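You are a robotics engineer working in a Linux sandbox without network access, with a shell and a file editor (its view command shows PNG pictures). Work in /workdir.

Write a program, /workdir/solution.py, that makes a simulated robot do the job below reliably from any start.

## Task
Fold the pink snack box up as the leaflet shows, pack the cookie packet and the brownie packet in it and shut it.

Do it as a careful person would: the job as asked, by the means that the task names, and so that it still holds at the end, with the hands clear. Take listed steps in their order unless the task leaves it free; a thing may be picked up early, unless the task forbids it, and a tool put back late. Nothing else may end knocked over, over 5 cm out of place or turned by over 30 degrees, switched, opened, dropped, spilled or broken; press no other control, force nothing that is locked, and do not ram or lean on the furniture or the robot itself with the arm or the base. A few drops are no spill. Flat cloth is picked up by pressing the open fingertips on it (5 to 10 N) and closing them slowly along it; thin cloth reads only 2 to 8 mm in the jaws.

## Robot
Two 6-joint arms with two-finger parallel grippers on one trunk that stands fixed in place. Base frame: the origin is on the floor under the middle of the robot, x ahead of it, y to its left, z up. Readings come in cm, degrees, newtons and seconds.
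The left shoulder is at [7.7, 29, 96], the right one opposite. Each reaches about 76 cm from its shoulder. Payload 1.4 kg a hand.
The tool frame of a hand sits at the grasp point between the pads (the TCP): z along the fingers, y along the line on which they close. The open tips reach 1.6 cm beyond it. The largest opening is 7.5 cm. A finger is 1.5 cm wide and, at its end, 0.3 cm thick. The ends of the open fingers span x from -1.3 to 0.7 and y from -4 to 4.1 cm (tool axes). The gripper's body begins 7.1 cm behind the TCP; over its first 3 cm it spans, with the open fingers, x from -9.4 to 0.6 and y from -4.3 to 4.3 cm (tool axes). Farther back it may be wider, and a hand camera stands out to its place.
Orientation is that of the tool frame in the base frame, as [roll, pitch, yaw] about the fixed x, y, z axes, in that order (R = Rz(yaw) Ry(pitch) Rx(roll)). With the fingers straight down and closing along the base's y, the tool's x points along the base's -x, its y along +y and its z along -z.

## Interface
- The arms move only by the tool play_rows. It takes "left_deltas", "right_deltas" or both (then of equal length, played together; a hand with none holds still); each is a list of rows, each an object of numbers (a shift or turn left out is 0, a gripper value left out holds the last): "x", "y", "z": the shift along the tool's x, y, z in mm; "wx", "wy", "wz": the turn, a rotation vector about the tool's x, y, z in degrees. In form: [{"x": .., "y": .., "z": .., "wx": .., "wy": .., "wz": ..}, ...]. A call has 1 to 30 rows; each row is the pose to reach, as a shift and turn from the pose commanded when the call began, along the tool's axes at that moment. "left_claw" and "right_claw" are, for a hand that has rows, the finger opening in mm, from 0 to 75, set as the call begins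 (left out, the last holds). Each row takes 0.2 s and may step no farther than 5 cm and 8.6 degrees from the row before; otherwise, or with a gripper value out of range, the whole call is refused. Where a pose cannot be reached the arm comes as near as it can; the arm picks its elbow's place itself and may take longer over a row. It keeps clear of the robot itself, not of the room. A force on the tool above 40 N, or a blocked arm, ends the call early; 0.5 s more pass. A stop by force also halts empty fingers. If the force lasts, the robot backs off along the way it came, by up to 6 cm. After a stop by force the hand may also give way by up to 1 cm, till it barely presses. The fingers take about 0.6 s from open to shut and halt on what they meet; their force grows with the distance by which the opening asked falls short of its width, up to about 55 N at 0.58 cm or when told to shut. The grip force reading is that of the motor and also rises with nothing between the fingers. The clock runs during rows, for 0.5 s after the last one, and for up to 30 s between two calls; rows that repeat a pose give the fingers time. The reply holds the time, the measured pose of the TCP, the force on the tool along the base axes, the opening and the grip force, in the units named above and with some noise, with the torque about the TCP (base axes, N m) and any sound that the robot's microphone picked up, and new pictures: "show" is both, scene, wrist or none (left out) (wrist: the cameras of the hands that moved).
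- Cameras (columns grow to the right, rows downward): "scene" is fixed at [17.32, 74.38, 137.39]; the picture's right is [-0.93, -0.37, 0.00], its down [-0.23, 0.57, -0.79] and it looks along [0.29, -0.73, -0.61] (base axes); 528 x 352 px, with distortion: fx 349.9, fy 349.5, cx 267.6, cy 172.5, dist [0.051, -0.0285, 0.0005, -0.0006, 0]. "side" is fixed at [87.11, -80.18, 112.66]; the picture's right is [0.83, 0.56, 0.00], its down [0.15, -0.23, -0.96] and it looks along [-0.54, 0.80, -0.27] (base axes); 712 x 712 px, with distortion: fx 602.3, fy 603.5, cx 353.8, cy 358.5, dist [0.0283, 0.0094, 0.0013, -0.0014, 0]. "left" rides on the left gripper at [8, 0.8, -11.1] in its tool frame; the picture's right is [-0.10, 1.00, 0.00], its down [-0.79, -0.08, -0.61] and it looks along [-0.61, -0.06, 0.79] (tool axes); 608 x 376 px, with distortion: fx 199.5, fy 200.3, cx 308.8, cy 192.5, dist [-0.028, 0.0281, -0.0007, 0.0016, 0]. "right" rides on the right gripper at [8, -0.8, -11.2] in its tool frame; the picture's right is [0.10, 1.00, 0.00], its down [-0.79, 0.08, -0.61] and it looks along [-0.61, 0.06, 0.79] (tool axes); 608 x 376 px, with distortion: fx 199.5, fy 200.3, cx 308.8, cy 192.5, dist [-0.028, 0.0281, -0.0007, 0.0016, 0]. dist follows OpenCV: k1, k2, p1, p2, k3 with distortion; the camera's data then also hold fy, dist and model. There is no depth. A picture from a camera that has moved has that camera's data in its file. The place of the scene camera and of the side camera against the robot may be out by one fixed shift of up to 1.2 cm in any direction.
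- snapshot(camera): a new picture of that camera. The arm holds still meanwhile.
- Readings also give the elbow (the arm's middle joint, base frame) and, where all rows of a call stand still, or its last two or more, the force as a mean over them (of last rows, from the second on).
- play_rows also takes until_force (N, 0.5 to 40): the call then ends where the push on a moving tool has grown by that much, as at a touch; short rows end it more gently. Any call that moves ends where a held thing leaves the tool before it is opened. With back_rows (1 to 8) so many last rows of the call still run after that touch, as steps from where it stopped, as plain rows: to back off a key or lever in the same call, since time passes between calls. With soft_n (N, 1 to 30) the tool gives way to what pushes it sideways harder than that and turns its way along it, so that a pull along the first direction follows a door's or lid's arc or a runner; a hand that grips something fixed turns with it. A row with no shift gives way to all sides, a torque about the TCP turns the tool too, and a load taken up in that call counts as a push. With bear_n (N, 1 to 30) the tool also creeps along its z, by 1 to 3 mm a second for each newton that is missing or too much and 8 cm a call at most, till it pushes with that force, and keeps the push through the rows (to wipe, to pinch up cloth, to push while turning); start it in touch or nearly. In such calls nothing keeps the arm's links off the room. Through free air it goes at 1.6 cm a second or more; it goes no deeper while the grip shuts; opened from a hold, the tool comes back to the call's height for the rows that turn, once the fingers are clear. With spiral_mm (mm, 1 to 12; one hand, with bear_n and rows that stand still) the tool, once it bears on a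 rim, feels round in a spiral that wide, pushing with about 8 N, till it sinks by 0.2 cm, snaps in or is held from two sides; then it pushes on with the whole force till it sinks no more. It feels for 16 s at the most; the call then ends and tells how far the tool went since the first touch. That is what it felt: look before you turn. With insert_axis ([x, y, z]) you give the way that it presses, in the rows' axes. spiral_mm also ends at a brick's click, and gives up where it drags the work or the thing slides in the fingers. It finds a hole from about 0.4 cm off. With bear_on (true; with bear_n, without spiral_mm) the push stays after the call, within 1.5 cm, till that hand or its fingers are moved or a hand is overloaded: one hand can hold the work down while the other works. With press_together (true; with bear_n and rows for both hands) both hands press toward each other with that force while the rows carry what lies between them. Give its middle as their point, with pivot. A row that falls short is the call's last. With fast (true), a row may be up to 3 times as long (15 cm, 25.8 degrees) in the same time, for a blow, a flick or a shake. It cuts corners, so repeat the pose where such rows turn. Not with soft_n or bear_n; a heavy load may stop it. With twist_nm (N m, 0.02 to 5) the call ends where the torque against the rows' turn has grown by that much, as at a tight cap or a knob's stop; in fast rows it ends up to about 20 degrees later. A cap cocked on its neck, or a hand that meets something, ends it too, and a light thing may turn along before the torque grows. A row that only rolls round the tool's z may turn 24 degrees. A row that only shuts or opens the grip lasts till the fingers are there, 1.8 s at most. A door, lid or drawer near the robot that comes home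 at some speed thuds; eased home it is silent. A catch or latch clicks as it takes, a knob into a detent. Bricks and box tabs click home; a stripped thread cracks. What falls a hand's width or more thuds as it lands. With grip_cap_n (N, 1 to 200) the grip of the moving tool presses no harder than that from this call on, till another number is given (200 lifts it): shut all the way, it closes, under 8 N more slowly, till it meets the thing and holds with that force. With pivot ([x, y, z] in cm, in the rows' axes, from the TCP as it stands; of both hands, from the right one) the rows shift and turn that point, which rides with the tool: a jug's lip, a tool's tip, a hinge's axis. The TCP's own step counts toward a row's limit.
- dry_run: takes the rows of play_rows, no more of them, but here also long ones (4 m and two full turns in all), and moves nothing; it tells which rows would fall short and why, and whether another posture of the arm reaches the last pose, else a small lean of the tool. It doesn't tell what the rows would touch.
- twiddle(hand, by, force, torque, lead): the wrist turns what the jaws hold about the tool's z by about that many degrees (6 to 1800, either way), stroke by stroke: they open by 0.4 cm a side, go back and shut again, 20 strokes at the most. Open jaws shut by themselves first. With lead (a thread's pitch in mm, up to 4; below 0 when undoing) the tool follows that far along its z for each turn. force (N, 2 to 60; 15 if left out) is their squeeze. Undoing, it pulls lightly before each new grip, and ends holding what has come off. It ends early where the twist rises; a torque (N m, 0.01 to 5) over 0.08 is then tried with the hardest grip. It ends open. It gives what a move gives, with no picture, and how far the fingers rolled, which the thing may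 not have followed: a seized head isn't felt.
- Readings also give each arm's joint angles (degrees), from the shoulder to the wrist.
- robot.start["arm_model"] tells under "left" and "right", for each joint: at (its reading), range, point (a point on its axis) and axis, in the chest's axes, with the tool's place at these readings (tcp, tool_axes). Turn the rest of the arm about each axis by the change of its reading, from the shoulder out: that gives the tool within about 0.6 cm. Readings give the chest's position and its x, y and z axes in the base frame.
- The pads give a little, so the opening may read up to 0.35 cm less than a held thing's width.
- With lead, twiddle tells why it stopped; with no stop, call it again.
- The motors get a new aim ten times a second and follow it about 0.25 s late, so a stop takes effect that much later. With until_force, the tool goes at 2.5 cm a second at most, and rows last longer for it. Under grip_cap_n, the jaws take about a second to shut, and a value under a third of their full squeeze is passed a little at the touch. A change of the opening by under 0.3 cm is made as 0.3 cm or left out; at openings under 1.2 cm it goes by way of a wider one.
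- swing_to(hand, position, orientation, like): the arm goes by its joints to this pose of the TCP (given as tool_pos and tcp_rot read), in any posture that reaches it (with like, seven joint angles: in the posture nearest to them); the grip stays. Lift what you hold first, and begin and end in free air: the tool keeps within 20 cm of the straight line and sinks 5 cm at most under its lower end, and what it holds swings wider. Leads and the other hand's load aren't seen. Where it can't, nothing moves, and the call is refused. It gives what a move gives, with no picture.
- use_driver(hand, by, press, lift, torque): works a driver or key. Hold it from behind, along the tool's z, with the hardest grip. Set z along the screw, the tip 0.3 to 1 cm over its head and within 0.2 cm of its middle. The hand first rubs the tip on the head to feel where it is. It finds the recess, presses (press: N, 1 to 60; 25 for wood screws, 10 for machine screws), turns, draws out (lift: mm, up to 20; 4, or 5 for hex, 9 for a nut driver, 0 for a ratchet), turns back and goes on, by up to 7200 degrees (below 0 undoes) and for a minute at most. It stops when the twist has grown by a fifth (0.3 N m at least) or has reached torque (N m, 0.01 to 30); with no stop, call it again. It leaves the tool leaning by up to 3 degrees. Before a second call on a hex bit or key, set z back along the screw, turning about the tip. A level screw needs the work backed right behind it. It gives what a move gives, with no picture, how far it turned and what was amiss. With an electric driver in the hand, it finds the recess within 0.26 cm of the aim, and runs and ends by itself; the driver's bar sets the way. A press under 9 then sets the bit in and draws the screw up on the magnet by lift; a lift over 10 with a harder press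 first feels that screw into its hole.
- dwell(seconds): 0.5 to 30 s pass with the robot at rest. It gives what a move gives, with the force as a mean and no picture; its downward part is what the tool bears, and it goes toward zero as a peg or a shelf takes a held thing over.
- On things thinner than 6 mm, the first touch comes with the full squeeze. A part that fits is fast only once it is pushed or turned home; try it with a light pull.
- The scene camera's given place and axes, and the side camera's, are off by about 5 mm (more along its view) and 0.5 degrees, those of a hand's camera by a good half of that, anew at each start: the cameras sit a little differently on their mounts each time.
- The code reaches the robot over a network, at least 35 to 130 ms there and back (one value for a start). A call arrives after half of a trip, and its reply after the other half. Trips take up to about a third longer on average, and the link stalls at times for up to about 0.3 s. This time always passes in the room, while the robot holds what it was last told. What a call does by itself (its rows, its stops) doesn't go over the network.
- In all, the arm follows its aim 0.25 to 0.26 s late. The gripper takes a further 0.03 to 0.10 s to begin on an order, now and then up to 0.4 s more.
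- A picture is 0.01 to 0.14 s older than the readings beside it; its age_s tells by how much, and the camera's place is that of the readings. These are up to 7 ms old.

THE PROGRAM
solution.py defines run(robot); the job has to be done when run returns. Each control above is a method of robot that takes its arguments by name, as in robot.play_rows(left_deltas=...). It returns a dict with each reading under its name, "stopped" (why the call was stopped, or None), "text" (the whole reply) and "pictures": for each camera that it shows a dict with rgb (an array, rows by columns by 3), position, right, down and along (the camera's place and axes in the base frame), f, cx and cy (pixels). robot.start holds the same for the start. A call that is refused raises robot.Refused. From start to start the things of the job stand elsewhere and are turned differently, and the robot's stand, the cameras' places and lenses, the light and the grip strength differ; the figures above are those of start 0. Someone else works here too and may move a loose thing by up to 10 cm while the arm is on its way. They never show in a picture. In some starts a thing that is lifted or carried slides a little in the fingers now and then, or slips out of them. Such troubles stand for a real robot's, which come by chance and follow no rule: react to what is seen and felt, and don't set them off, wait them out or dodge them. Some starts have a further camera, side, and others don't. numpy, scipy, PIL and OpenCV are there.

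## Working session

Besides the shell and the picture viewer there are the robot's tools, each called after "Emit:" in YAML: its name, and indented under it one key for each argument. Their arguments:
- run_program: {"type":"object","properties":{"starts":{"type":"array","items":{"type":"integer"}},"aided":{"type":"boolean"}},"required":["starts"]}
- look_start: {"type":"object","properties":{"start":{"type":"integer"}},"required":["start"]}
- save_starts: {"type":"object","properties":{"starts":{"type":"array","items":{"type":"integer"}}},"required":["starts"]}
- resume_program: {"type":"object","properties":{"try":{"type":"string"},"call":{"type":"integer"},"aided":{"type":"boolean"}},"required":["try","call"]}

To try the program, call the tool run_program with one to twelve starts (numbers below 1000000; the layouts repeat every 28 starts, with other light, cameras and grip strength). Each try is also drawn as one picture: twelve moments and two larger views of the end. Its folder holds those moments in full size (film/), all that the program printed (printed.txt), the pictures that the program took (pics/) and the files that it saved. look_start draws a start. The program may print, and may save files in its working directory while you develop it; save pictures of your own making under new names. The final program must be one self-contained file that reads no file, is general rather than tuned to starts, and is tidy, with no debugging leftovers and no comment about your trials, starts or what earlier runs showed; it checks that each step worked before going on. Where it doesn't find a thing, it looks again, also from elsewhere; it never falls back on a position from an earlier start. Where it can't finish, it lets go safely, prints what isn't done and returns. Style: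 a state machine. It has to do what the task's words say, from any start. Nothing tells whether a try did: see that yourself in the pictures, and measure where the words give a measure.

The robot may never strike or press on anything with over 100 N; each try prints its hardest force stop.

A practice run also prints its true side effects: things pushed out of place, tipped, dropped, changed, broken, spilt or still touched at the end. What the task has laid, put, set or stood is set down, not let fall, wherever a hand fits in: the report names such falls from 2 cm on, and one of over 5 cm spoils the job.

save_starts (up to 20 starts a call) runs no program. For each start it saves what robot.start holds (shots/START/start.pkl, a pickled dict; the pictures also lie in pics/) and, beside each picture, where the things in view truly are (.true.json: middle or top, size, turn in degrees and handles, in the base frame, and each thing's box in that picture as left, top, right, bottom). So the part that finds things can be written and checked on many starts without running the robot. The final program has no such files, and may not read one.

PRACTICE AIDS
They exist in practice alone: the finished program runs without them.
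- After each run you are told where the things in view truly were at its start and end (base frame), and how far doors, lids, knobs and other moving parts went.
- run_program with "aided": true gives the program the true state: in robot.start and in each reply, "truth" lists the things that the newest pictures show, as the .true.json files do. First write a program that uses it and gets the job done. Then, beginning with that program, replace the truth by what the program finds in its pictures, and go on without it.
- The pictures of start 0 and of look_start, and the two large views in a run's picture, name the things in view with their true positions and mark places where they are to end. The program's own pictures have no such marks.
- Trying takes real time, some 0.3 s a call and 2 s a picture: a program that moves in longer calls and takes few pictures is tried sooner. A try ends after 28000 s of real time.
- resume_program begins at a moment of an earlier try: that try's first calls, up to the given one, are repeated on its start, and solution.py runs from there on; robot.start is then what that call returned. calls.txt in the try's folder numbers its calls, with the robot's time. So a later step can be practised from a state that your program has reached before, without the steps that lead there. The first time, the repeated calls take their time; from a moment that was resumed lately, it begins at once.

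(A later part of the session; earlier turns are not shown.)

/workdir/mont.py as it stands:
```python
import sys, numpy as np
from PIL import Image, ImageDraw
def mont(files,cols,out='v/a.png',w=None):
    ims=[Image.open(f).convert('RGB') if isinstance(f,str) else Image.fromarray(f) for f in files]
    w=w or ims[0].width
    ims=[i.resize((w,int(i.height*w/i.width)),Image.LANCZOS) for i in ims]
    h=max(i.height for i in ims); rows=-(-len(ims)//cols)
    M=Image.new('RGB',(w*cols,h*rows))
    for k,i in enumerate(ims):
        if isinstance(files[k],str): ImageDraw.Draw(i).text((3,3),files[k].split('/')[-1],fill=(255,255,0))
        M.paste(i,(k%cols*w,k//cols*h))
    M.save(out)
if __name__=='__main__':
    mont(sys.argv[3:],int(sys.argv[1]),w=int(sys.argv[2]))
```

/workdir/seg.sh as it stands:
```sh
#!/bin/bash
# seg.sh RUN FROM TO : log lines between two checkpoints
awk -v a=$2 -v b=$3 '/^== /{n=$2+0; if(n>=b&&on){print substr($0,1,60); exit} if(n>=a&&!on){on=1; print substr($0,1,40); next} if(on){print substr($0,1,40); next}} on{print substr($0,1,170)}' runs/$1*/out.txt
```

```bash
cd /workdir; sed -n 985,1447p src/job.py
```

```text
    def note(self, name, T):
        """A packet lies at this pose. One that lies in a half of the box counts as packed and goes with the box."""
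        self.snacks[name], within = T, inv(self.world.box()) @ T
        self.packed.pop(name, None)
        if 1.9 < abs(within[0, 3]) < 5.8 and abs(within[1, 3]) < 2.5 and abs(within[1, 1]) > 0.92:
            self.packed[name] = within

    def lying(self, T):
        """This pose of a packet at the height of what it lies on."""
        x, y, _ = np.abs(apply(inv(self.world.box()), T[:3, 3]))
        on_board = not self.rig.table or self.rig.table.at(self.rig.table.to_board, T[None, :3, 3])[0] < 0
        floor = CARD if x < HALF_X and y < HALF_Y else BOARD * on_board
        return pose(T[:3, :3], (*T[:2, 3], self.world.x[World.TABLE] + floor + SNACK_MIDDLE))

    def spot(self, name, view):
        """Seek a packet in this view near where it was last seen; tells whether it shows."""
        last = self.world.box() @ self.packed[name] if name in self.packed else self.snacks[name]
        T, share = self.world.locate([view], name, last, 17, 0.34, range(-90, 90, 12))
        if share > 0.3:
            T, share = self.world.locate([view], name, self.lying(T), 8.5, 0.15, range(-9, 10, 3))
            self.note(name, T)
        spotted(self, name, view, T, share)  #D
        return share > 0.3

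    def find_snack(self, name):
        """Look for a packet all over the table, with the fixed camera and then from above with the hands'."""
        table = pose(None, (48, -5, self.world.x[World.TABLE] + SNACK_MIDDLE))
        for camera, point in (('scene', None), ('right', (45, -15)), ('left', (42, 15)), ('right', (55, -35)), ('right', (32, -5))):
            self.park(*(side for side in BASE if side != camera))
            if point:
                self.vantage(camera, np.array([(*point, table[2, 3])]))
            T, share = self.world.locate([self.rig.view(camera)], name, table, 42, 0.45, range(0, 180, 12))
            if share > 0.3:
                return self.note(name, self.lying(T))
        raise Setback(f'the {name} packet is not to be seen')

    def plan_snack(self, name):
        """The hand, its pose on this packet and in the box, with which the packet is easiest to pack."""
        frames, box, plans = self.world.frames(), self.world.box(), []
        halves = [-np.sign(T[0, 3]) for T in self.packed.values()] or (1, -1)
        self.mind_snacks(*SNACKS)
        for side in BASE:
            options = []
            for half, end, tilt, roll in itertools.product(halves, (0, 180), (30, 37, 44), (0, -8, 8)):
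                G = placed(ORIGIN, aim((0, sin(tilt), -cos(tilt)), (0, -1, 0)), PAD).T
                grip = pose(rot(UP, end) @ rot((0, 1, 0), roll)) @ G
                slot = pose(rot((0, 1, 0), -9 * half), (0.2 + 2.95 * half, 0.3, CARD + SNACK_MIDDLE + 0.45))
                poses = [(pose(None, rise * UP) @ T, opening, frames) for rise in (0, 7)
                         for T, opening in ((self.snacks[name] @ grip, 7.0), (box @ slot @ G, 5.4))]
                options.append((abs(roll) / 10 + tilt / 100 + 0.4 * (side == 'left'), poses, (side, grip, G, slot)))
            plans.append(self.choose(side, options, arm_balls(OTHER[side], PARK[OTHER[side]], 7.5)))
        self.mind_snacks(name)
        return min(plans, key=operator.itemgetter(1))

    def take_snack(self):
        """Take the next packet gently across its width, looking for it on the way down."""
        if len(self.packed) == len(SNACKS):
            return 'place_box'
        rig, name = self.rig, next(n for n in SNACKS if n not in self.packed)
        side, grip, G, slot = self.plan_snack(name)[0]
        arm, above = rig.arms[side], lambda height: Step(self.snacks[name] @ grip, at=PAD).moved(height * UP)
        self.park(OTHER[side])
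        for height, allowed in ((7.0, 3.0), (3.0, 1.2)):
            rig.travel(side, above(height), 7.5)
            before = self.snacks[name]
            if not self.spot(name, rig.view(side)) and height > 5:
                self.find_snack(name)
                return 'take_snack'
            if np.abs(apply(before, SNACK_BALLS[:, :3]) - apply(self.snacks[name], SNACK_BALLS[:, :3])).max() > allowed:
                return 'take_snack'
        rig.move({side: above(2.6)}, speed=4)
        rig.settle(side, 0.15)
        rig.move({side: above(0)}, speed=4)
        brief(rig, side, 'down')  #D
        rig.move({}, claws={side: 0}, rest=5, grip_cap_n=SNACK_GRIP)
        brief(rig, side, 'grip')  #D
        if arm.opening < 4 or arm.opening > 6:
            rig.insist({}, claws={side: 7.5}, grip_cap_n=200)
        rig.insist({side: above(7)}, speed=6)
        arm.load = carried(inv(G), SNACK_BALLS)
        self.cargo = Cargo(side, name, G, slot, above(0))
        return 'put_snack'

    def set_down(self, side, step):
        """Lower the held packet to this step, let it go and rise."""
        rig, arm = self.rig, self.rig.arms[side]
        rig.insist({side: step}, speed=4, rest=2)
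        brief(rig, side, 'set')  #D
        rig.insist({}, claws={side: arm.opening + 0.8}, rest=3, grip_cap_n=200)
        arm.load, self.cargo = NO_BALLS, None
        rig.insist({side: step.moved(7 * UP)}, speed=5)

    def put_snack(self):
        """Carry the packet into its half of the box and set it down."""
        rig, (side, name, G, slot, _) = self.rig, self.cargo
        arm, above = rig.arms[side], lambda height: Step(self.world.box() @ slot @ G, at=PAD).moved(height * UP)
        if 4 < arm.opening < 6:
            rig.travel(side, above(6.5))
        if 4 < arm.opening < 6:
            self.world.loosen(0.2, 0.7)
            self.look(side)
            held = arm.pose() @ inv(G)
            seen, share = self.world.locate(self.views, name, held, 9, 0.15, (0,))
            spotted(self, name, self.views[0], seen, share)  #D
            slid = (inv(held) @ seen)[1, 3] * (share > 0.35)
            print('slid', slid)  #D
            G = pose(None, (0, -slid, 0)) @ G
            rig.move({side: above(6)}, speed=4)
            rig.settle(side, 0.15)
            self.set_down(side, above(0))
            self.note(name, self.lying(self.world.box() @ pose(None, slot[:3, 3])))
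        arm.load, self.cargo = NO_BALLS, None
        self.world.loosen(0.4, 1.5)
        self.survey(side, ('base',))
        if not self.spot(name, self.views[0]):
            self.find_snack(name)
        for other in set(self.packed) - {name}:
            self.spot(other, self.views[0])
        self.mind_snacks()
        return 'take_snack'

    # ------------------------------------------------------------ the lid's flaps
    def through(self, **angles):
        """States that lead from the present one to these angles."""
        end = self.imagine(**angles)
        return [self.world.x + s * (end - self.world.x) for s in span(0, 1, 8 / max(np.abs(end - self.world.x).max(), 8))[1:]]

    def hand_at(self, side, x):
        """The balls of a gripping arm in this state of the box."""
        return arm_balls(side, self.world.frames(x)[NAMES.index(self.grips[side])] @ self.grip_pose(side), 0.3)

    def pinch_poses(self, name, G, states, others, opening):
        k, frames = NAMES.index(name), [self.world.frames(x) for x in states]
        poses = [(F[k] @ G, 0.3, F, other) for F, other in zip(frames, others)]
        return poses[::-1] + [(frames[0][k] @ G @ pose(None, (0, 0, -d)), opening, frames[0], others[0]) for d in (0, 5)]

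    def turn_flaps(self, *legs):
        """Turn the gripped flaps to each set of angles, and hold them there for so many seconds."""
        grips = {side: self.grip_pose(side) for side in self.grips}
        for angles, seconds in legs:
            self.carry(self.through(**angles), speed=8, turn=35, grips=grips)
            if seconds:
                self.wait(seconds)

    def fold_wings(self):
        """Both hands take the lid's wings by their faces and turn them far beyond square, one after the other."""
        self.world.expect(2.5, **{n: self.world.angle(n) for n in ('lid', 'tuck', 'wingL', 'wingR')})
        self.park('right')
        for side in BASE:
            name, options = 'wing' + side[0].upper(), []
            for tops in itertools.product(WING_BENDS, WING_BENDS if self.grips else WING_BENDS[:1]):
                bends = [{**WING_ASIDE, n: top} for n, top in zip(WING_ASIDE, tops)]
                states = [self.world.x] + [self.imagine(**angles) for angles in (*bends, {**WING_ASIDE, name: 90}, WING_RESTS)]
                others = [self.hand_at(OTHER[side], x) + (0, 0, 0, 1.6) if self.grips else FAR_AWAY for x in states]
                for G, _, v, lean in self.pinches(name, (3.7,), (19.0, 20.2), range(30, 67, 6)):
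                    cost = lean / 200 + v / 20 + sum(((WING_BENDS[0] - top) / 14) ** 2 for top in tops)
                    options.append((cost, self.pinch_poses(name, G, states, others, PINCH_OPENING), (G, bends)))
            G, bends = self.choose(side, options)[0]
            self.take(side, name, G)
        print(bends)  #D
        self.turn_flaps(*((angles, 18) for angles in bends), (WING_RESTS, 0))
        self.let_go('left', 'right')
        self.world.expect(4.0, **WING_RESTS)
        self.world.loosen(0.5, 2)
        return 'crease_wings'

    def crease_wings(self):
        """Both hands roll the wings on and squeeze them against the lid, so that they spring back to square."""
        rig, rolls = self.rig, {}
        for side in BASE:
            name, options = 'wing' + side[0].upper(), []
            for v, tilt, camera in itertools.product((17.5, 19.0), range(-20, -66, -9), (-1, 1)):
                roll = Roll(name, v, tilt, camera, 0)
                poses = self.roll_poses(roll, (self.world.angle(name) - 15, 100, 175), 2)
                poses.insert(0, (poses[0][0].back(3), *poses[0][1:]))
                if side == 'left':
                    poses.append((*poses[-1][:2], self.frames(wingL=175, tuck=TUCK_BEND)))
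                options.append((-tilt / 100, poses, roll))
            rolls[side] = self.choose(side, options)[0]
        print(rolls)  #D
        before = lambda roll: self.rolling(roll, self.world.angle(roll.flap) - 12)
        for side, roll in rolls.items():
            step, opening = before(roll)
            rig.travel(side, step.back(3), opening)
        self.look('left', 'right', shift=5)
        if min(map(self.world.angle, WING_ASIDE)) < WING_READY and self.visits['fold_wings'] < 2:
            return 'fold_wings'
        rig.move({side: before(roll)[0] for side, roll in rolls.items()}, speed=4)
        for side in rolls:
            rig.settle(side, 0.2)
        self.roll_over(rolls, WING_KEYS, 1.5)
        self.world.expect(2.0, wingL=175, wingR=175)
        self.grips = dict.fromkeys(BASE, 'lid')
        self.wait(2)
        need(all(arm.opening > 0.3 for arm in rig.arms.values()), 'a wing has not been squeezed')
        self.unroll('right', rolls['right'])
        self.roll = tuple(rolls['left'])
        return 'fold_tuck'

    def unroll(self, side, roll):
        """Let a squeezed wing spring back, and take the hand away."""
        step, opening = self.rolling(roll, 130)
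        self.rig.insist({side: step}, claws={side: opening}, speed=4, grip_cap_n=200)
        step = self.rolling(roll, 80)[0].moved(1.5 * self.world.frames()[NAMES.index('lid')][:3, 2])
        self.rig.insist({side: step}, claws={side: WIDE_OPENING}, speed=4)
        self.let_go(side, opening=WIDE_OPENING, back=3.5)
        brief(self.rig, side, 'unrolled')  #D
        self.world.expect(5.0, **{roll.flap: 95})
        self.world.loosen(0.4, 1.5)

    def fold_tuck(self):
        """The left hand holds the lid while the right hand turns the tuck flap over."""
        rig, options, k = self.rig, [], NAMES.index('lid')
        for first, last in itertools.product((25, 15, 5), (0, -8, -15)):
            states = [self.imagine(lid=first + s * (last - first), tuck=s * TUCK_BEND) for s in (0, 0.35, 0.7, 1)]
            others = [self.hand_at('left', x) for x in states]
            cost = max(rig.trouble('left', F[k] @ self.grip_pose('left'), 0.3, F, FAR_AWAY) for F in map(self.world.frames, states))
            for G, _, _, _ in self.pinches('tuck', (3.8,), (-3, 0, 3), range(0, 61, 12)):
                options.append((cost + first / 100 - last / 30, self.pinch_poses('tuck', G, states, others, TUCK_OPENING), (G, first, last)))
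        G, first, last = self.choose('right', options)[0]
        print('tuck', G[:3, 2:].T, first, last)  #D
        self.carry(self.through(lid=first))
        self.world.expect(3.0, lid=first - 2)
        self.world.loosen(0.4, 1.5)
        self.survey('right', ('tuck', 'lid', 'front'))
        self.take('right', 'tuck', G, TUCK_OPENING)
        self.turn_flaps(({'lid': last, 'tuck': TUCK_BEND}, 1), ({'lid': 8, 'tuck': TUCK_REST}, 0))
        self.let_go('right')
        self.unroll('left', Roll(*self.roll))
        self.world.expect(4.0, lid=5, tuck=TUCK_REST)
        self.survey('left', ('front', 'outerL', 'wingL'))
        return 'lower_lid'

    # ------------------------------------------------------------ closing
    def hold_ridge(self, states, force):
        """Hold the box down by the top of its left wall, with the fingers leaning away from the lid."""
        frames, options = [self.world.frames(x) for x in states], []
        for v, lean, tilt, camera in itertools.product((-2, 0), (32, 40, 48), (-15, 0, 15, 30), (-1, 1)):
            R = rot((1, 0, 0), tilt) @ aim((sin(lean), 0, -cos(lean)), (0, camera, 0))
            step = self.step((-8.7, v, WALL + CARD), R, lowest(R))
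            options.append((lean / 30 + abs(tilt) / 40, [(step.moved(0.2 * UP).pushing(-force * UP), 0, frames)], step))
        step = self.choose('left', options)[0]
        held = inv(self.world.box()) @ step.T
        self.rig.travel('left', step.moved(2.5 * UP), 0)
        self.look('left')
        self.press('left', Step(self.world.box() @ held, at=step.at), force, 1.2)

    def closing(self, lid, tuck):
        """The box with its lid so far shut; the side walls push the wings in on the way."""
        return self.imagine(lid=lid, tuck=tuck)

    def lower_lid(self):
        """Push the lid down so far that it stays half shut, with its wings inside."""
        rig, first, tuck = self.rig, self.world.angle('lid') - 7, self.world.angle('tuck')
        self.hold_ridge([self.closing(a, tuck) for a in span(first + 7, 85, 10)], 14)
        push = self.pusher('right', Push(('lid',), (4.0, 20.5), lambda a: self.closing(a, tuck), 1.5), span(first, LID_BEND, 45))
        start = push(first, first)[0]
        rig.travel('right', start.back(ENTRY), 0)
        rig.move({'right': start}, speed=7)
        rig.move({'right': push(first, LID_BEND)}, speed=6, rest=5)
        brief(rig, 'right', 'down')  #D
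        rig.move({'right': push(LID_BEND, 38)}, speed=7)
        brief(rig, 'right', 'off')  #D
        self.survey('right', ('tuck', 'wingR', 'front'), self.expect_lid(50, tuck), 0.55)
        print('lid seen', round(self.world.angle('lid')), round(self.world.angle('tuck')))  #D
        return 'check_lid' if self.world.angle('lid') > LID_SHUT else 'tuck_in'

    def expect_lid(self, lid, tuck):
        """Expect the lid and its tuck flap at these angles; gives the other ways that they may have come to rest."""
        rest = max(tuck if lid < 80 else 0, 65)
        self.world.expect(5.0, lid=lid, tuck=tuck)
        self.world.expect(3.0, wingL=self.world.angle('wingL'), wingR=self.world.angle('wingR'))
        self.world.loosen(0.3, 1.5)
        return [self.closing(a, b) for a, b in ((91, 89), (76, 97), (72, rest), (50, rest), (25, rest), (5, rest))]

    def straddle(self, R, place, lid, tuck, opening, force=0.0):
        """The step with the near fingertip on the tuck flap and the far one over the lid, which it follows."""
        frames, R = self.world.frames(self.closing(lid, tuck)), self.level() @ R
        flap, top = frames[NAMES.index('tuck')], frames[NAMES.index('lid')]
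        near = -np.sign(R[:, 1] @ self.level()[:, 1])
        at = (0.7 * np.clip(R[:, 0] @ flap[:3, 2] / 0.15, -1, 1), near * opening / 2, 1.6)
        return placed(apply(flap, (place, 23.45 + TUCK_TOUCH, 0)), R, np.array(at), force * flap[:3, 2] + np.interp(lid, (48, 58), (0, 2.8)) * top[:3, 2] * (force > 0))

    def tuck_in(self):
        """Lead the tuck flap in behind the front wall with one finger and press the lid home with the other."""
        rig, lid, tuck = self.rig, self.world.angle('lid'), self.world.angle('tuck')
        start = min(lid, 54)
        way = [(lid, tuck - 25, 0), (lid, tuck, 0)] + [(a, b, 0.07 * (b - tuck + 7)) for a, b in (
            ((lid + start) / 2 + 1, 85), (start + 3, 104), (58, TUCK_LEAD), (68, TUCK_LEAD), (76, TUCK_LEAD - 5))]

        def pressing(R, place, angle, force):
            frames, R = self.world.frames(self.closing(angle, 90)), self.level() @ R
            top, far = frames[NAMES.index('lid')], np.sign(R[:, 1] @ self.level()[:, 1])
            at = (0.7 * np.clip(R[:, 0] @ top[:3, 2] / 0.15, -1, 1), far * PRESS_OPENING / 2, 1.6)
            return placed(apply(top, (place, 23.45 - TUCK_TOUCH, 0)), R, np.array(at), force * top[:3, 2])
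        options = []
        for dip, lean, camera, place in itertools.product((58, 66, 50), (0, 12, 24), (-1, 1), (0.5, 3)):
            R = rot((1, 0, 0), 90 - dip) @ aim((-sin(lean), 0, -cos(lean)), (camera, 0, 0))
            poses = [(self.straddle(R, place, a, b, LEAD_OPENING, f), LEAD_OPENING, self.world.frames(self.closing(a, b))) for a, b, f in way[::2]]
            poses.append((pressing(R, place, 90, 5), PRESS_OPENING, self.world.frames(self.closing(90, 90))))
            options.append((abs(dip - 58) / 25 + lean / 40 + place / 20, poses, (R, place)))
        R, place = self.choose('right', options)[0]
        print('lead', R[:, 2], R[:, 0], place)  #D
        lead = lambda a, b, force: self.straddle(R, place, a, b, LEAD_OPENING, force)
        rig.travel('right', lead(*way[0]).back(2), LEAD_OPENING)
        self.look('right')
        rig.move({'right': lead(*way[0])}, speed=4)
        rig.settle('right', 0.15)
        for key in way[1:]:
            rig.move({'right': lead(*key)}, speed=3)
            brief(rig, 'right', f'lead {key[0]:.0f} {key[1]:.0f}')  #D
        for angle, force in ((78, 2.5), (85, 3.5), (92, 6)):
            rig.insist({'right': pressing(R, place, angle, force)}, claws={'right': PRESS_OPENING}, speed=3)
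            brief(rig, 'right', f'lid {angle}')  #D
        self.wait(5)
        rig.move({'right': [pressing(R, place, a, 0) for a in (88, 70)]}, speed=4)
        self.wait(1)
        brief(rig, 'right', 'off')  #D
        self.world.suppose(self.closing(91, 89))
        return 'check_lid'

    def check_lid(self):
        """Take the hands off and look across the box from both sides, where a lid ajar would show against the table."""
        others, shut = self.expect_lid(91, 89), self.frames(lid=91, tuck=89)
        ajar = apply(self.frames(lid=80)[NAMES.index('lid')], [(u, 23.45, 0) for u in np.linspace(-7.5, 7.5, 7)])
        with self.supposing(self.closing(78, 90)):
            for side in ('right', 'left'):
                if self.rig.arms[side].goal.force.any():
                    self.unpress(side)
                self.vantage(side, ajar + 0.5 * UP, lambda eye: first_hit(shut, eye, ajar)[0] < 0)
        need(self.look('left', 'right', otherwise=others, least=0.55) > 0, 'too little of the box shows')
        print('lid seen', round(self.world.angle('lid')), round(self.world.angle('tuck')))  #D
        return 'finish' if self.world.angle('lid') > LID_SHUT else 'lower_lid'

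    def finish(self):
        self.park('left', 'right')
        self.wait(10)  #D
        return None

    # ------------------------------------------------------------ after a setback
    def withdraw(self):
        """Let go of the box and take both hands away from it."""
        rig = self.rig
        rig.insist({side: arm.goal.pushing(ORIGIN) for side, arm in rig.arms.items()})
        for side, arm in rig.arms.items():
            if self.grips.get(side, 'lid') != 'lid':
                self.let_go(side)
            elif not len(arm.load) and rig.room(arm.balls(), self.world.frames(), FAR_AWAY).min() < 1.5:
                self.let_go(side, opening=max(arm.opening, WIDE_OPENING) * (arm.opening > 0.1))
        self.grips = {}
        self.world.level()
        self.park(*BASE)

    def take_stock(self):
        """Let go, look at the box afresh and go on with the first thing that is still to be done."""
        world = self.world
        self.withdraw()
        if not self.rig.table:
            return 'begin'
        worked = ('lid', 'tuck', 'wing') if len(self.locked) == 2 else ('front', 'back', 'ear', 'outer')
        loose = [n for n in HINGES if n not in self.fixed() and (n.startswith(worked) or abs(world.angle(n)) > 8)]
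        world.expect(10.0, **{n: min(world.angle(n), 95) for n in loose})
        world.loosen(2.0, 6)
        if self.look('scene', least=0, shift=np.inf) < 0.6:
            world.loosen(2.0, 6)
            self.look('scene', otherwise=[world.hunt(self.views, 30, 90)], least=0, shift=np.inf)
        for side in ('right', 'left'):
            if not len(self.rig.arms[side].load):
                world.expect(5.0, **{n: world.angle(n) for n in loose})
                world.loosen(0.5, 2)
                self.survey(side, ('base', 'front', 'back'), least=0.55)
                self.park(side)
        return self.next_step()

    def next_step(self):
        angle = self.world.angle
        print('stock', {n: round(angle(n)) for n in HINGES if abs(angle(n)) > 5})  #D
        if self.cargo:
            return 'put_snack'
        if len(self.locked) == 2:
            wings = min(map(angle, WING_ASIDE))
            if angle('lid') > 30:
                return 'check_lid' if angle('lid') > LID_SHUT else 'lower_lid'
            return 'place_box' if wings < WING_READY else 'crease_wings' if min(wings, angle('tuck') + 35) < 80 else 'lower_lid'
        if self.locked:
            self.take_side('right', [self.rolled(-1)])
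            self.hold('right')
            return 'fold_side'
        if angle('back') < 45:
            return 'place_blank' if max(angle('ear_fL'), angle('ear_fR')) > 35 else 'lift_ear'
        return 'set_back' if angle('back') < 82 and max(angle('ear_bL'), angle('ear_bR')) < 45 else 'take_front'

    def give_up(self):
        """Set down what is held, take the hands away and say what is left to do."""
        angle = self.world.angle
        left = {'the walls are not folded up and locked': len(self.locked) < 2,
                **{f'the {n} packet is not in the box': n not in self.packed for n in SNACKS},
                'the lid is not shut': angle('lid') < LID_SHUT}
        print('Not done:', '; '.join(what for what, undone in left.items() if undone) or 'the last check')
        with contextlib.suppress(Setback, self.rig.robot.Refused):
            if self.cargo:
                self.rig.travel(self.cargo.side, self.cargo.source.moved(6 * UP))
                self.set_down(self.cargo.side, self.cargo.source)
            self.withdraw()
        return None

    def advance(self, state):
        """Carry out one state and give the next. A setback leads to taking stock, too many of them to giving up."""
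        self.visits[state] += 1
        if self.visits[state] > MOST_VISITS.get(state, 4):
            return 'give_up'
        try:
            return getattr(self, state)()
        except (Setback, self.rig.robot.Refused, ValueError, TypeError, IndexError) as why:
            if not isinstance(why, (Setback, self.rig.robot.Refused)): import traceback; print(traceback.format_exc())  #D
            print(f'Setback in {state}: {why}')
            return 'take_stock'


MOST_VISITS = {'take_stock': 10, 'take_snack': 12, 'put_snack': 7, 'place_box': 7, 'fold_ears': 8, 'place_blank': 6, 'lift_ear': 6}
LID_SHUT = 86.0
FLAT_YAW, WALL_YAW, LID_YAW = (-108, 0), (-99, 0.4), (-90, 0.55)
LID_BEND = 80.0
TUCK_LEAD = 115.0
TUCK_TOUCH = 2.5
LEAD_OPENING = 3.4
PRESS_OPENING = 5.5
EAR_OPENING = 5.0
EAR_REST = 62.0
EAR_DONE = 80.0
FLAP_POINTS = ((-12, 1.5), (-15.5, 1.5), (-17.5, 1.5))
WALL_OPENING = 3.6
TUCK_OPENING = 4.6
SCOOP_OPENING = 4.5
WIDE_OPENING = 6.5
SAG = 4.0
ENTRY = 5.0
SHOVE = 9.0
LIFT_TIP = 17.0
LOW_TIP = 8.0
BACK_BEND = 172.0
FORK_BEND = 118.0
PROP_TIP = 11.0
ROLL = 10.0
WING_BENDS = (134, 128, 122, 116)
WING_ASIDE = {'wingL': 43.0, 'wingR': 15.0}
WING_RESTS = {'wingL': 72.0, 'wingR': 72.0}
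TUCK_BEND = 108.0
WING_READY = 62.0
TUCK_REST = 62.0
SNACK_GRIP = 4.0
PAD = np.array([0.0, 0.0, 1.1])
LOCKED = {'outer': 90, 'top': 84, 'inner': 96, 'ear_f': 90, 'ear_b': 90}
SIGN = {'R': 1, 'L': -1}
SIDE = {'right': 1, 'left': -1}
CAMERAS = ('scene', 'left', 'right')
FAR_AWAY = np.array([[0.0, 0.0, 0.0, 1.0]])
PARK = {'left': pose(aim(heading(0, 80), heading(0, 170)), (31, 42, 97)),
        'right': pose(aim(heading(15, 80), heading(15, 170)), (31, -26, 97))}
PUSH_AXES = hands(range(0, 360, 22), (12, 25, 40, 55), 30) + hands(range(0, 360, 45), (70,), 30)
WALL_KEYS = (25, 50, 75, 100, 122, 140)
WING_KEYS = (82, 100, 122, 140)
```

```bash
cd /workdir; ./seg.sh 039_start85 84 130; echo; ./seg.sh 039_start104 17 33
```

```text
== 84 t186 c35 -> place_blank efL=55 co=
way [52. 18.  7.] -> [  41.   22. -108.] 380.6 9.6
 plan place_blank l cost 1.5 worst 18/20 1.5 strain 1.5 ball 0 gap 1.2 ear_fL [ -21   31  141  -35   78 -114]
place ear_fL left [ 0.87 -0.5   0.  ] 85 True 29 29 1.52
87 look  l 0.87 n100 d -0.6,-0.4,-0.5  
92 round l -10.9,-9.0,3.9 F 0,-0,-1 w 2.6 
93 shut l -10.9,-9.0,3.9 F 0,-0,-0 w 0.21 
94 look  l 0.82 n86 d -0.5,-0.6,-0.8  
95 carried l -9.3,-8.9,4.5 F 1,-1,-1 w 0.21 efL=85 box=51.9,18.2,6
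97 carried l -9.2,-9.1,4.9 F 0,-0,-1 w 0.21 F=-1 ebR=1 box=41.7,22.6,-108
98 look  l 0.99 n129 d -0.4,-0.4,-0.8  
== 99 t221 c44 -> prop_lid F=-1 ebR=1 ef
101 carried l -8.7,-9.8,4.4 F -0,1,0 w 0.21 F=-3 box=40.6,22.7,-109,t18,z79.9
102 under r 8.5,18.3,-4.5 F 0,-0,0 w 6.99 
103 carried l -8.6,-9.7,4.7 F -0,0,-0 w 0.21 F=0 wR=1 efL=84 box=40.8,22.6,-108,t10,z78.3
104 carried l -10.5,-9.7,4.3 F -0,0,-0 w 0.21 efL=57 box=40.5,22.5,-109,t10,z78.3
108 look  l 0.97 n180 d -0.3,-0.3,-0.6  tip 7/8
== 109 t242 c46 -> raise_front ebR=1 wR=
113 press l 2.9,-9.3,-1.2 F -0,-1,-13 w 0.0 F=3 B=2 wR=2 box=40.5,22.6,-109,t12,z77.9
114   >> heard: thud, thud
114 tipped 88 r 10.4,-4.1,22.5 F -0,-0,-0 w 6.99 box=39.8,81.9,48
119 look  l 0.00 n26 d 0.3,-59.6,-158.6 F=41 efL=54 tip 8/0
Setback in raise_front: the box is not as it should be
== 120 t307 c93 -> take_stock co=49.4,-1
126 look  s 0.18 n20 d 0.3,-59.6,-158.6 F=41 efL=54 
127 look  s 0.39 n20 d 0.3,-59.6,-158.6 F=41 efL=54 
129 look  r 0.00 n0 d 0.3,-59.6,-158.6 F=41 efL=54 
Setback in take_stock: too little of the box shows
== 130 t414 c294 -> take_stock co=49.4,-10.4,77.6,112 br=45.

== 17 t35 c9 -> map_table co=41.1,-12.8,
18 spot cookie r 0.53 [0.1 0.6 0.3] 5
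18 spot brownie r 0.26 [0.4 0.6 0.3] 5
Setback in map_table: the brownie packet is not to be seen
== 31 t65 c20 -> take_stock co=41.1,-12.
== 33 t68 c20 -> begin co=41.1,-12.8,77.6,103 br=39.1,-4.2,7
```

```bash
cd /workdir; ls runs/039_start85* | head -80; ls runs/039_start85*/film; sed -n '/^== 109/,/^== 120/p' runs/039_start85*/out.txt; sed -n 105,120p runs/039_start85*/calls.txt
```

```text
calls.txt
ck_000_calibrate.key
ck_000_calibrate.pkl
ck_000_find_blank.key
ck_000_find_blank.pkl
ck_017_map_table.key
ck_017_map_table.pkl
ck_019_lift_ear.key
ck_019_lift_ear.pkl
ck_044_lift_ear.key
ck_044_lift_ear.pkl
ck_065_lift_ear.key
ck_065_lift_ear.pkl
ck_084_place_blank.key
ck_084_place_blank.pkl
ck_099_prop_lid.key
ck_099_prop_lid.pkl
ck_109_raise_front.key
ck_109_raise_front.pkl
ck_120_take_stock.key
ck_120_take_stock.pkl
ck_130_take_stock.key
ck_130_take_stock.pkl
ck_137_take_stock.key
ck_137_take_stock.pkl
ck_144_take_stock.key
ck_144_take_stock.pkl
ck_151_take_stock.key
ck_151_take_stock.pkl
ck_158_take_stock.key
ck_158_take_stock.pkl
ck_165_take_stock.key
ck_165_take_stock.pkl
ck_172_take_stock.key
ck_172_take_stock.pkl
ck_179_take_stock.key
ck_179_take_stock.pkl
ck_186_take_stock.key
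ck_186_take_stock.pkl
ck_193_give_up.key
ck_193_give_up.pkl
ck_193_take_stock.key
ck_193_take_stock.pkl
ck_195_None.key
ck_195_None.pkl
film
film.png
log.pkl
map85.png
o000_scene.jpg
o005_right.jpg
o007_right.jpg
o009_right.jpg
o012_left.jpg
o014_left.jpg
o016_left.jpg
o022_right.jpg
o029_right.jpg
o043_right.jpg
o047_right.jpg
o051_right.jpg
o064_right.jpg
o068_right.jpg
o072_right.jpg
o083_right.jpg
o087_left.jpg
o094_left.jpg
o098_left.jpg
o108_left.jpg
o119_left.jpg
o126_scene.jpg
o127_scene.jpg
o129_right.jpg
o133_scene.jpg
o134_scene.jpg
o136_right.jpg
o140_scene.jpg
o141_scene.jpg
o143_right.jpg
o147_scene.jpg
00_0s.png
01_51s.png
02_103s.png
03_171s.png
04_271s.png
05_484s.png
06_686s.png
07_819s.png
08_926s.png
09_1057s.png
10_1224s.png
11_1331s.png
== 109 t242 c46 -> raise_front ebR=1 wR=1 efL=55 oL=1 tL=1 co=49.4,-10.4,77.6,112 br=46.2,-2.2,77.6,112 box=40.5,22.6,-110,t8,z78.2
113 press l 2.9,-9.3,-1.2 F -0,-1,-13 w 0.0 F=3 B=2 wR=2 box=40.5,22.6,-109,t12,z77.9
114   >> heard: thud, thud
114 tipped 88 r 10.4,-4.1,22.5 F -0,-0,-0 w 6.99 box=39.8,81.9,48
119 look  l 0.00 n26 d 0.3,-59.6,-158.6 F=41 efL=54 tip 8/0
Setback in raise_front: the box is not as it should be
== 120 t307 c93 -> take_stock co=49.4,-10.4,77.6,112 br=46.2,-2.2,77.6,112 box=39.8,81.9,48
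105 235.1 s play_rows
106 237.0 s play_rows
107 239.8 s play_rows
108 239.9 s snapshot
109 241.8 s dwell
110 250.8 s play_rows
111 251.8 s play_rows
112 252.9 s play_rows
113 255.3 s play_rows
114 262.8 s play_rows
115 268.1 s play_rows
116 271.1 s play_rows
117 273.2 s play_rows
118 275.6 s play_rows
119 275.7 s snapshot
120 306.8 s dwell
```

```bash
cd /workdir; cat src/dev.py; cat replay.py
```

```text
import pickle, os, builtins, glob, json
from PIL import Image
np.set_printoptions(precision=2, suppress=True, linewidth=160)
REAL = 'runs' in os.getcwd()
_out = open("out.txt", "w") if REAL else None
def print(*a, **k):
    builtins.print(*a, file=_out, flush=True)
TRUE = {'front wall':'front','back wall':'back','right front ear':'ear_fR','left front ear':'ear_fL','right back ear':'ear_bR','left back ear':'ear_bL','right outer wall':'outerR','left outer wall':'outerL','right wall top':'topR','left wall top':'topL','right inner wall':'innerR','left inner wall':'innerL','lid':'lid','right lid wing':'wingR','left lid wing':'wingL','tuck flap':'tuck'}
def truth_of(rep):
    out = {}
    for t in rep.get('truth') or []:
        n = t['name']
        out['box' if n == 'pink snack box' else TRUE.get(n[15:], n)] = t
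    return out
SHORT = lambda k: k.replace('ear_', 'e').replace('outer', 'o').replace('inner', 'i').replace('top', 't').replace('wing', 'w').replace('front', 'F').replace('back', 'B')
_last = {}
def tline(rep, full=False):
    t = truth_of(rep); b = t.get('box'); now = {SHORT(k): round(t[k]['now']) for k in HINGES if k in t}
    for n in SNACKS:
        p = t.get(n + ' packet')
        if p: now[n[:2]] = f"{p['centre'][0]},{p['centre'][1]},{p['centre'][2]},{p['yaw']:.0f}" + (f",t{p['tilt']}" if p['tilt'] else '')
    if b: now['box'] = f"{b['centre'][0]},{b['centre'][1]},{b['yaw']:.0f}" + (f",t{b['tilt']},z{b['centre'][2]}" if b['tilt'] else '')
    out = ' '.join(f'{k}={v}' for k, v in now.items() if (v != 0 if full else v != _last.get(k, 0)))
    _last.update(now); return out
class Spy:
    def __init__(s, robot): s.robot = robot; s.start = robot.start; s.log = [dict(robot.start, call='start', n=0)]; s.n = 0; s.rig = None
    def __getattr__(s, name):
        if name.startswith('__'): raise AttributeError(name)
        if name == 'Refused': return s.robot.Refused
        def f(**k):
            r = getattr(s.robot, name)(**k); s.n += 1
            e = dict(r, call=name, n=s.n, wall=time.time())
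            if s.rig:
                e['cmd'] = {h: a.command.copy() for h, a in s.rig.arms.items()}; e['x'] = s.rig.world.x.copy(); e['P'] = s.rig.world.P.astype('f4') if name == 'snapshot' else None
                if name == 'snapshot': e['balls'] = s.rig.balls()
            s.log.append(e)
            if r.get('stopped'): print(s.n, 'STOP', r['stopped'])
            for l in r['text'].split('\n'):
                if ('sound' in l or 'heard' in l or 'click' in l or 'thud' in l or 'short' in l) : print(s.n, '  >>', l[:150])
            return r
        return f
def brief(g, h, tag='', at=None):
    if not REAL: return
    a = g.arms[h]; B = g.world.box(); at = a.goal.at if at is None else at; f = lambda v, n: ','.join(f'{x:.{n}f}' for x in v)
    print(g.robot.n, tag, h[0], f(apply(inv(B) @ a.pose(), at), 1), 'F', f(B[:3, :3].T @ a.force(), 0), 'w', round(a.opening, 2), tline(g.reply))
def use_truth(g, spread=2.0):
    for k, t in truth_of(g.reply).items():
        if k in HINGES: g.world.expect(spread if abs(t['now']) > 0.5 else 0.3, **{k: t['now']})
def report(g, fit, views, tag=''):
    if not REAL: return
    W = g.world; t = truth_of(g.robot.log[-1]); b = t.get('box')
    for v in views: Image.fromarray(overlay(W, v, 1)).save(f'o{g.robot.n:03d}_{v.name}.jpg', quality=90)
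    err = ' '.join(f"{SHORT(k)}={W.angle(k):.0f}" + (f"/{t[k]['now']:.0f}" if k in t else '') for k in HINGES if W.doubt(k) > 0.4 and (abs(W.angle(k) - t[k]['now']) > 2.5 if k in t else abs(W.angle(k)) > 3))
    x = W.x[W.PLACE]
    print(g.robot.n, 'look', tag, '+'.join(v.name[0] for v in views), f"{fit['share']:.2f} n{fit['seen'].sum():.0f}", (f"d {x[0]-b['centre'][0]:.1f},{x[1]-b['centre'][1]:.1f},{(x[2]-b['yaw']+180)%360-180:.1f}" if b else f'{x}'), err, f'tip {W.x[40]:.0f}/{b["tilt"] if b else 0}' if W.x[40] > 1 else '')
def explain(j, side, cost, poses, other):
    import sys
    poses = [(*p, other)[:4] for p in poses]; tr = [j.rig.trouble(side, *p) for p in poses]; n = int(np.argmax(tr)); T, w, F, other = poses[n]; who = sys._getframe(1)
    while who.f_code.co_name in ('choose', 'plan_push', 'pusher', '<lambda>', 'make_room', 'plan'): who = who.f_back
    if any(a.supposed is not None for a in j.rig.arms.values()) or max(tr) < (1.0 if REAL else float(os.environ.get('TR', 1.2))) or (who.f_code.co_name in ('plan_ear', 'place_blank') and cost > 3.9): return
    gaps = j.rig.gaps(side, T, w, F, other); i = np.maximum(ROOM - gaps, 0).argmax(); S_ = T; T = as_step(T).T; b = arm_balls(side, T, w); pg = panel_gaps(F, b)[:, i]
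    what = NAMES[pg.argmin()] if pg.min() < gaps[i] + 0.01 else 'table' if b[i, 2] - b[i, 3] - j.world.x[36] < gaps[i] + 0.01 else 'shelf' if b[i, 0] < 25 else 'other'
    print(' plan', who.f_code.co_name, side[0], f'cost {cost:.1f} worst {n}/{len(poses)} {tr[n]:.1f} strain {j.rig.arms[side].strain(S_):.1f} ball {i} gap {gaps[i]:.1f} {what}', solve_arm(side, T)[0].round().astype(int))
def spotted(j, name, view, T, share):
    if not REAL: return
    p = truth_of(j.rig.robot.log[-1]).get(name + ' packet'); im = view.rgb.copy()
    cv2.polylines(im, [view.project(j.world.camera(view), apply(T, np.c_[SNACK_OUTLINE, [0] * 4])).round().astype(np.int32)], True, (0, 255, 0))
    Image.fromarray(im).save(f's{j.rig.robot.n:03d}_{name}.jpg', quality=90)
    print(j.rig.robot.n, 'spot', name, view.name[0], f'{share:.2f}', *((T[:3, 3] - p['centre']).round(1), round((math.degrees(math.atan2(T[1, 0], T[0, 0])) - p['yaw'] + 90) % 180 - 90)) if p else [T[:3, 3]])
def upgrade(j):
    j.__dict__.setdefault('locked', []); j.__dict__.setdefault('packed', {}); j.__dict__.setdefault('visits', collections.Counter()); j.cargo = j.cargo if isinstance(j.__dict__.get('cargo'), Cargo) else None
    for a in j.rig.arms.values(): a.supposed = None
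def mapped(j):
    tb = j.rig.table; print('edge', tb.edge)
    if not REAL: return
    im = np.zeros(tb.bare.shape + (3,), np.uint8); im[tb.bare] = (0, 120, 200); im[tb.to_board < 0] = (0, 200, 0); im[tb.to_tall < 0] = (220, 0, 0); im[int(tb.edge - 10), ::2] = 255
    im = cv2.resize(im[::-1, ::-1], None, fx=2, fy=2, interpolation=0); t = {k: v for e in j.rig.robot.log for k, v in truth_of(e).items()}
    polys = [apply(j.world.box(), np.c_[o, [0] * len(o)]) for o in OUTLINE] + [apply(T, np.c_[SNACK_OUTLINE, [0] * 4]) for T in j.snacks.values()]
    if 'snack board' in t: polys.append(apply(pose(rot(UP, t['snack board']['yaw']), t['snack board']['centre']), [(-8.5, -7, 0), (8.5, -7, 0), (8.5, 7, 0), (-8.5, 7, 0)]))
    for P in polys: cv2.polylines(im, [np.round(np.c_[(69.5 - P[:, 1]) * 2, (99.5 - P[:, 0]) * 2]).astype(np.int32)], True, (255, 200, 220))
    Image.fromarray(im).save(f'map{start_no()}.png')
def start_no():
    return int(re.findall(r'start(\d+)', os.getcwd())[-1]) if REAL else int(os.environ.get('ST', 21))
import re
VAR = lambda: start_no() // 28
def key_of(rep): return f"{start_no()}_{rep['time']:.1f}_{rep['left_tool_pos'][0]:.1f}_{rep['right_tool_pos'][1]:.1f}"
def run(robot):
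    s = Spy(robot); state = 'begin'
    if robot.start['time'] <= 1: job = Job(s)
    else:
        found = []
        for f in glob.glob(f'/workdir/runs/*start{start_no()}*/ck_*.key'):
            k = json.load(open(f)); found.append((abs(k['time'] - robot.start['time']) + sum(np.abs(np.subtract(k[n], robot.start[n])).sum() for n in ('left_tool_pos', 'right_tool_pos')), f))
        d, f = min(found); print('resume', f, round(d, 2))
        state, s.n, job = pickle.load(open(f[:-4] + '.pkl', 'rb')); job = thaw(job); upgrade(job); job.rig.robot = s; job.rig.take(robot.start)
        state = RESUME_AS or state
    s.rig = g = job.rig
    try:
        while state and state != STOP_AT:
            state = job.advance(state)
            if 'time' not in s.log[-1]: g.take(s.dwell(seconds=0.5))
            last = s.log[-1]; print(f"== {s.n} t{last['time']:.0f} c{time.process_time():.0f} ->", state, tline(last, True) if REAL else '')
            if REAL:
                g.robot = None; reply, g.reply = g.reply, None
                pickle.dump((state, s.n, freeze(job)), open(f'ck_{s.n:03d}_{state}.pkl', 'wb')); g.robot, g.reply = s, reply
                json.dump({'time': last['time'], **{n: list(map(float, last[n])) for n in ('left_tool_pos', 'right_tool_pos')}}, open(f'ck_{s.n:03d}_{state}.key', 'w'))
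    except Exception:
        import traceback; print(traceback.format_exc())
    finally:
        if REAL: pickle.dump(s.log, open('log.pkl', 'wb'))
def freeze(o, memo=None):
    memo = {} if memo is None else memo
    if type(o).__name__ in ('Job', 'Rig', 'Arm', 'World', 'Step', 'Table'):
        if id(o) not in memo:
            memo[id(o)] = d = {'__class': type(o).__name__}; d.update({k: freeze(v, memo) if k not in ('views', 'sights') else [] for k, v in o.__dict__.items()})
        return memo[id(o)]
    if type(o).__name__ == 'Cargo': return {'__cargo': {k: freeze(v, memo) for k, v in o._asdict().items()}}
    if isinstance(o, collections.Counter): return o
    return {k: freeze(v, memo) for k, v in o.items()} if isinstance(o, dict) else o
def thaw(d, memo=None):
    memo = {} if memo is None else memo
    if isinstance(d, dict) and '__class' in d:
        if id(d) not in memo:
            memo[id(d)] = o = object.__new__(globals()[d['__class']]); o.__dict__.update({k: thaw(v, memo) for k, v in d.items() if k != '__class'})
        return memo[id(d)]
    if isinstance(d, dict) and '__cargo' in d: return Cargo(**thaw(d['__cargo'], memo))
    if isinstance(d, collections.Counter): return d
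    return {k: thaw(v, memo) for k, v in d.items()} if isinstance(d, dict) else d
STOP_AT = RESUME_AS = None
import pickle, glob, sys, os, numpy as np
import solution as S
from solution import *
class End(Exception): pass
class Replay:
    def __init__(s, log, n, last=10**9): s.log, s.n, s.last = {e['n']: e for e in log}, n, last; s.calls = []
    def __getattr__(s, name):
        if name.startswith('__'): raise AttributeError(name)
        def f(**k):
            if s.n >= s.last: raise End()
            s.n += 1; e = s.log[s.n]; s.calls.append((s.n, name, k))
            if e['call'] != name: print('MISMATCH', s.n, name, e['call']); raise End()
            return e
        return f
def load(run, n, last=10**9):
    d = glob.glob(f'runs/{run}*')[0]; log = pickle.load(open(d + '/log.pkl', 'rb'))
    state, n, j = pickle.load(open(glob.glob(f'{d}/ck_{n:03d}_*.pkl')[-1], 'rb')); j = thaw(j); upgrade(j)
    j.rig.robot = r = Replay(log, n, last); j.rig.take([e for e in log if e['n'] <= n and 'time' in e][-1])
    return j, state, r
def play(j, state):
    try:
        while state: state = getattr(j, state)()
    except End: pass
def true_x(j, e):
    t = truth_of(e); x = j.world.x.copy()
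    for k in HINGES:
        if k in t: x[j.world.index(k)] = t[k]['now']
    return x
```

```bash
cd /workdir; for d in runs/039_start* runs/038_start*; do echo -n "$d "; sed -n '/-> raise_front/,/tipped/p' $d/out.txt | grep -E "press|tipped|plan" | cut -c1-110 | tr '\n' '|'; echo; done; python3 mont.py 2 608 runs/039_start85*/o108_left.jpg runs/039_start85*/film/04_271s.png runs/039_start85*/o119_left.jpg runs/039_start85*/film/03_171s.png
```

```text
runs/039_start100 63 press l -0.1,-9.3,-1.1 F -1,-2,-9 w 0.0 F=8 B=5 lid=3 wR=3 efL=56 box=38.4,25.0,-106,t8,z77.0|64 tipped 88 r 10.4,-3.5,22.3 F -0,-1,-0 w 7.02 F=87 B=7 lid=5 box=32.9,26.6,-106,t87,z82.3|
runs/039_start102 66 press l -0.3,-9.0,-1.1 F 0,-1,-12 w 0.0 F=10 B=4 lid=2 wR=4 box=37.7,19.9,-108,t10,z77.2|67 tipped 88 r 10.4,-3.3,21.7 F 0,-1,-0 w 7.0 F=87 B=7 lid=4 oR=1 wR=3 box=32.3,21.7,-109,t87,z82.3|
runs/039_start104 
runs/039_start106 62 press l -3.2,-9.1,-0.9 F -0,-1,-13 w 0.0 F=9 B=4 lid=2 wR=4 box=37.1,18.5,-108,t9,z77.2|63 tipped 88 r 10.5,-3.3,21.8 F -0,-1,0 w 7.01 F=87 B=7 lid=4 wR=3 efL=55 box=31.6,20.3,-108,t87,z82.3|
runs/039_start110 99 press l -0.1,-8.8,-0.8 F -1,-2,-11 w 0.0 F=9 B=4 lid=2 wR=4 box=42.5,20.9,-112,t9,z77.1|100 tipped 88 r 10.4,-3.4,22.3 F -1,-1,0 w 7.01 F=87 B=7 lid=4 oR=1 wR=3 box=37.1,23.0,-112,t87,z82.3|
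runs/039_start111 84 press l -3.2,-9.4,-0.3 F -1,0,-14 w 0.0 F=7 B=4 lid=3 box=41.1,6.8,-109,t7,z76.9|85 tipped 88 r 9.3,-2.9,23.5 F -0,-1,-0 w 6.96 F=86 B=7 lid=5 wR=3 box=35.7,8.6,-109,t86,z82.3|
runs/039_start85 113 press l 2.9,-9.3,-1.2 F -0,-1,-13 w 0.0 F=3 B=2 wR=2 box=40.5,22.6,-109,t12,z77.9|114 tipped 88 r 10.4,-4.1,22.5 F -0,-0,-0 w 6.99 box=39.8,81.9,48|
runs/039_start89 
runs/039_start90 66 press l -0.2,-9.1,-1.1 F -0,-0,-13 w 0.0 F=10 B=5 lid=3 wR=4 box=37.8,20.1,-108,t10,z77.2|67 tipped 88 r 10.4,-3.1,22.2 F -1,-1,-0 w 7.01 F=87 B=7 lid=4 oR=1 wR=3 box=32.3,21.9,-108,t87,z82.3|
runs/039_start92 68 press l -0.0,-9.5,-1.2 F -1,-1,-11 w 0.0 F=10 B=4 lid=2 oR=0 wR=4 box=47.7,17.0,-110,t10,z77.2|69 tipped 88 r 10.3,-3.3,22.3 F -1,-1,-0 w 7.05 F=86 B=7 lid=4 wR=2 box=42.3,18.9,-110,t86,z82.3|
runs/039_start94 63 press l -3.0,-9.1,-0.8 F -1,-2,-10 w 0.0 F=8 B=4 lid=2 wR=4 box=36.4,23.8,-112,t8,z77.1|64 tipped 88 r 10.1,-3.4,22.5 F -1,-1,-0 w 7.04 F=87 B=7 lid=4 wR=3 box=31.1,26.0,-112,t87,z82.3|
runs/039_start97 63 press l 0.0,-9.3,-1.1 F -0,-1,-11 w 0.0 F=10 B=5 lid=2 wR=4 oL=1 box=47.6,16.5,-110,t10,z77.2|64 tipped 88 r 10.4,-2.9,22.0 F -0,-1,0 w 7.02 F=87 B=7 lid=4 wR=3 box=42.3,18.5,-110,t87,z82.3|
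runs/038_start56 62 press l -3.2,-9.1,-0.7 F -1,-2,-10 w 0.0 F=9 B=5 lid=3 wR=4 box=37.7,10.1,-108,t9,z77.1|63 tipped 88 r 10.3,-2.9,22.2 F 0,-1,0 w 7.03 F=87 B=7 lid=4 wR=2 box=32.2,11.9,-108,t87,z82.3|
runs/038_start58 64 press l -0.1,-9.3,-0.8 F 0,-0,-14 w 0.0 F=10 B=5 lid=3 wR=3 box=41.7,8.6,-109,t10,z77.2| plan raise_front r cost 3.2 worst 0/12 2.1 strain 0.0 ball 20 gap -0.3 other [  7  69  64  11 165  37]|65 tipped 88 r 10.3,-1.8,22.2 F -2,-3,-0 w 7.01 F=92 B=-2 lid=-9 tuck=-3 oR=1 wR=5 box=35.8,10.6,-109,t92,z82.|
runs/038_start59 62 press l 0.0,-9.5,-0.4 F 1,-0,-14 w 0.0 F=7 B=4 lid=3 box=40.0,8.5,-111,t7,z76.9|63 tipped 88 r 9.1,-2.9,23.6 F -2,-1,-1 w 6.99 F=85 B=8 lid=5 oR=1 wR=2 oL=1 box=34.8,10.4,-111,t85,z82.3|
runs/038_start60 64 press l -3.3,-9.3,-0.7 F -2,0,-14 w 0.0 F=10 B=5 lid=2 wR=4 box=42.0,12.8,-102,t10,z77.2|66 tipped 88 r 10.8,-3.2,22.3 F -1,-1,-1 w 7.03 F=87 B=7 lid=4 wR=3 box=36.4,14.1,-102,t87,z82.3|
runs/038_start63 97 press l -0.1,-9.3,-1.0 F 0,0,-14 w 0.0 F=9 B=4 lid=3 wR=4 box=38.5,15.3,-109,t9,z77.1|98 tipped 88 r 10.4,-3.5,22.3 F -0,-1,-0 w 6.98 F=86 B=7 lid=5 oR=1 wR=3 box=33.1,17.2,-109,t86,z82.3|
runs/038_start65 
runs/038_start67 66 press l -0.1,-9.0,-0.3 F 1,-1,-13 w 0.0 F=8 B=5 lid=4 efR=1 box=35.7,22.2,-117,t8,z77.0|67 tipped 88 r 8.5,-1.8,23.5 F -1,-1,-0 w 7.01 F=86 B=7 lid=5 efR=0 oR=1 wR=2 oL=1 box=30.7,24.8,-117,t86,z82.|
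runs/038_start68 64 press l -0.2,-9.2,-1.3 F -1,-1,-10 w 0.0 F=9 B=4 lid=2 wR=4 box=38.4,23.6,-108,t9,z77.2|65 tipped 88 r 10.5,-3.4,22.4 F -2,-2,-0 w 7.05 F=86 B=7 lid=4 wR=2 box=33.0,25.3,-108,t86,z82.3|
runs/038_start70 68 press l -0.4,-9.1,-1.0 F 1,-0,-13 w 0.0 F=9 B=5 lid=3 wR=4 box=41.2,15.3,-107,t9,z77.2|69 tipped 88 r 10.4,-3.0,22.2 F -1,-1,-0 w 7.02 F=86 B=7 lid=4 oR=1 wR=3 box=35.8,16.9,-107,t86,z82.3|
runs/038_start73 64 press l -0.2,-9.5,-1.0 F 1,0,-15 w 0.0 F=8 B=5 lid=3 box=38.2,14.8,-108,t8,z77.0|65 tipped 88 r 10.3,-2.9,22.4 F -2,-1,-0 w 6.97 F=87 B=7 lid=5 oR=1 wR=3 oL=1 box=32.8,16.5,-108,t87,z82.3|
runs/038_start77 
runs/038_start79 66 press l -3.1,-9.2,-0.8 F -2,0,-15 w 0.0 F=10 B=5 lid=2 wR=5 box=43.4,9.6,-106,t10,z77.2|68 tipped 88 r 10.7,-3.1,22.2 F -3,-1,-0 w 6.97 F=88 B=7 lid=4 wR=3 box=37.8,11.2,-106,t88,z82.3|
```

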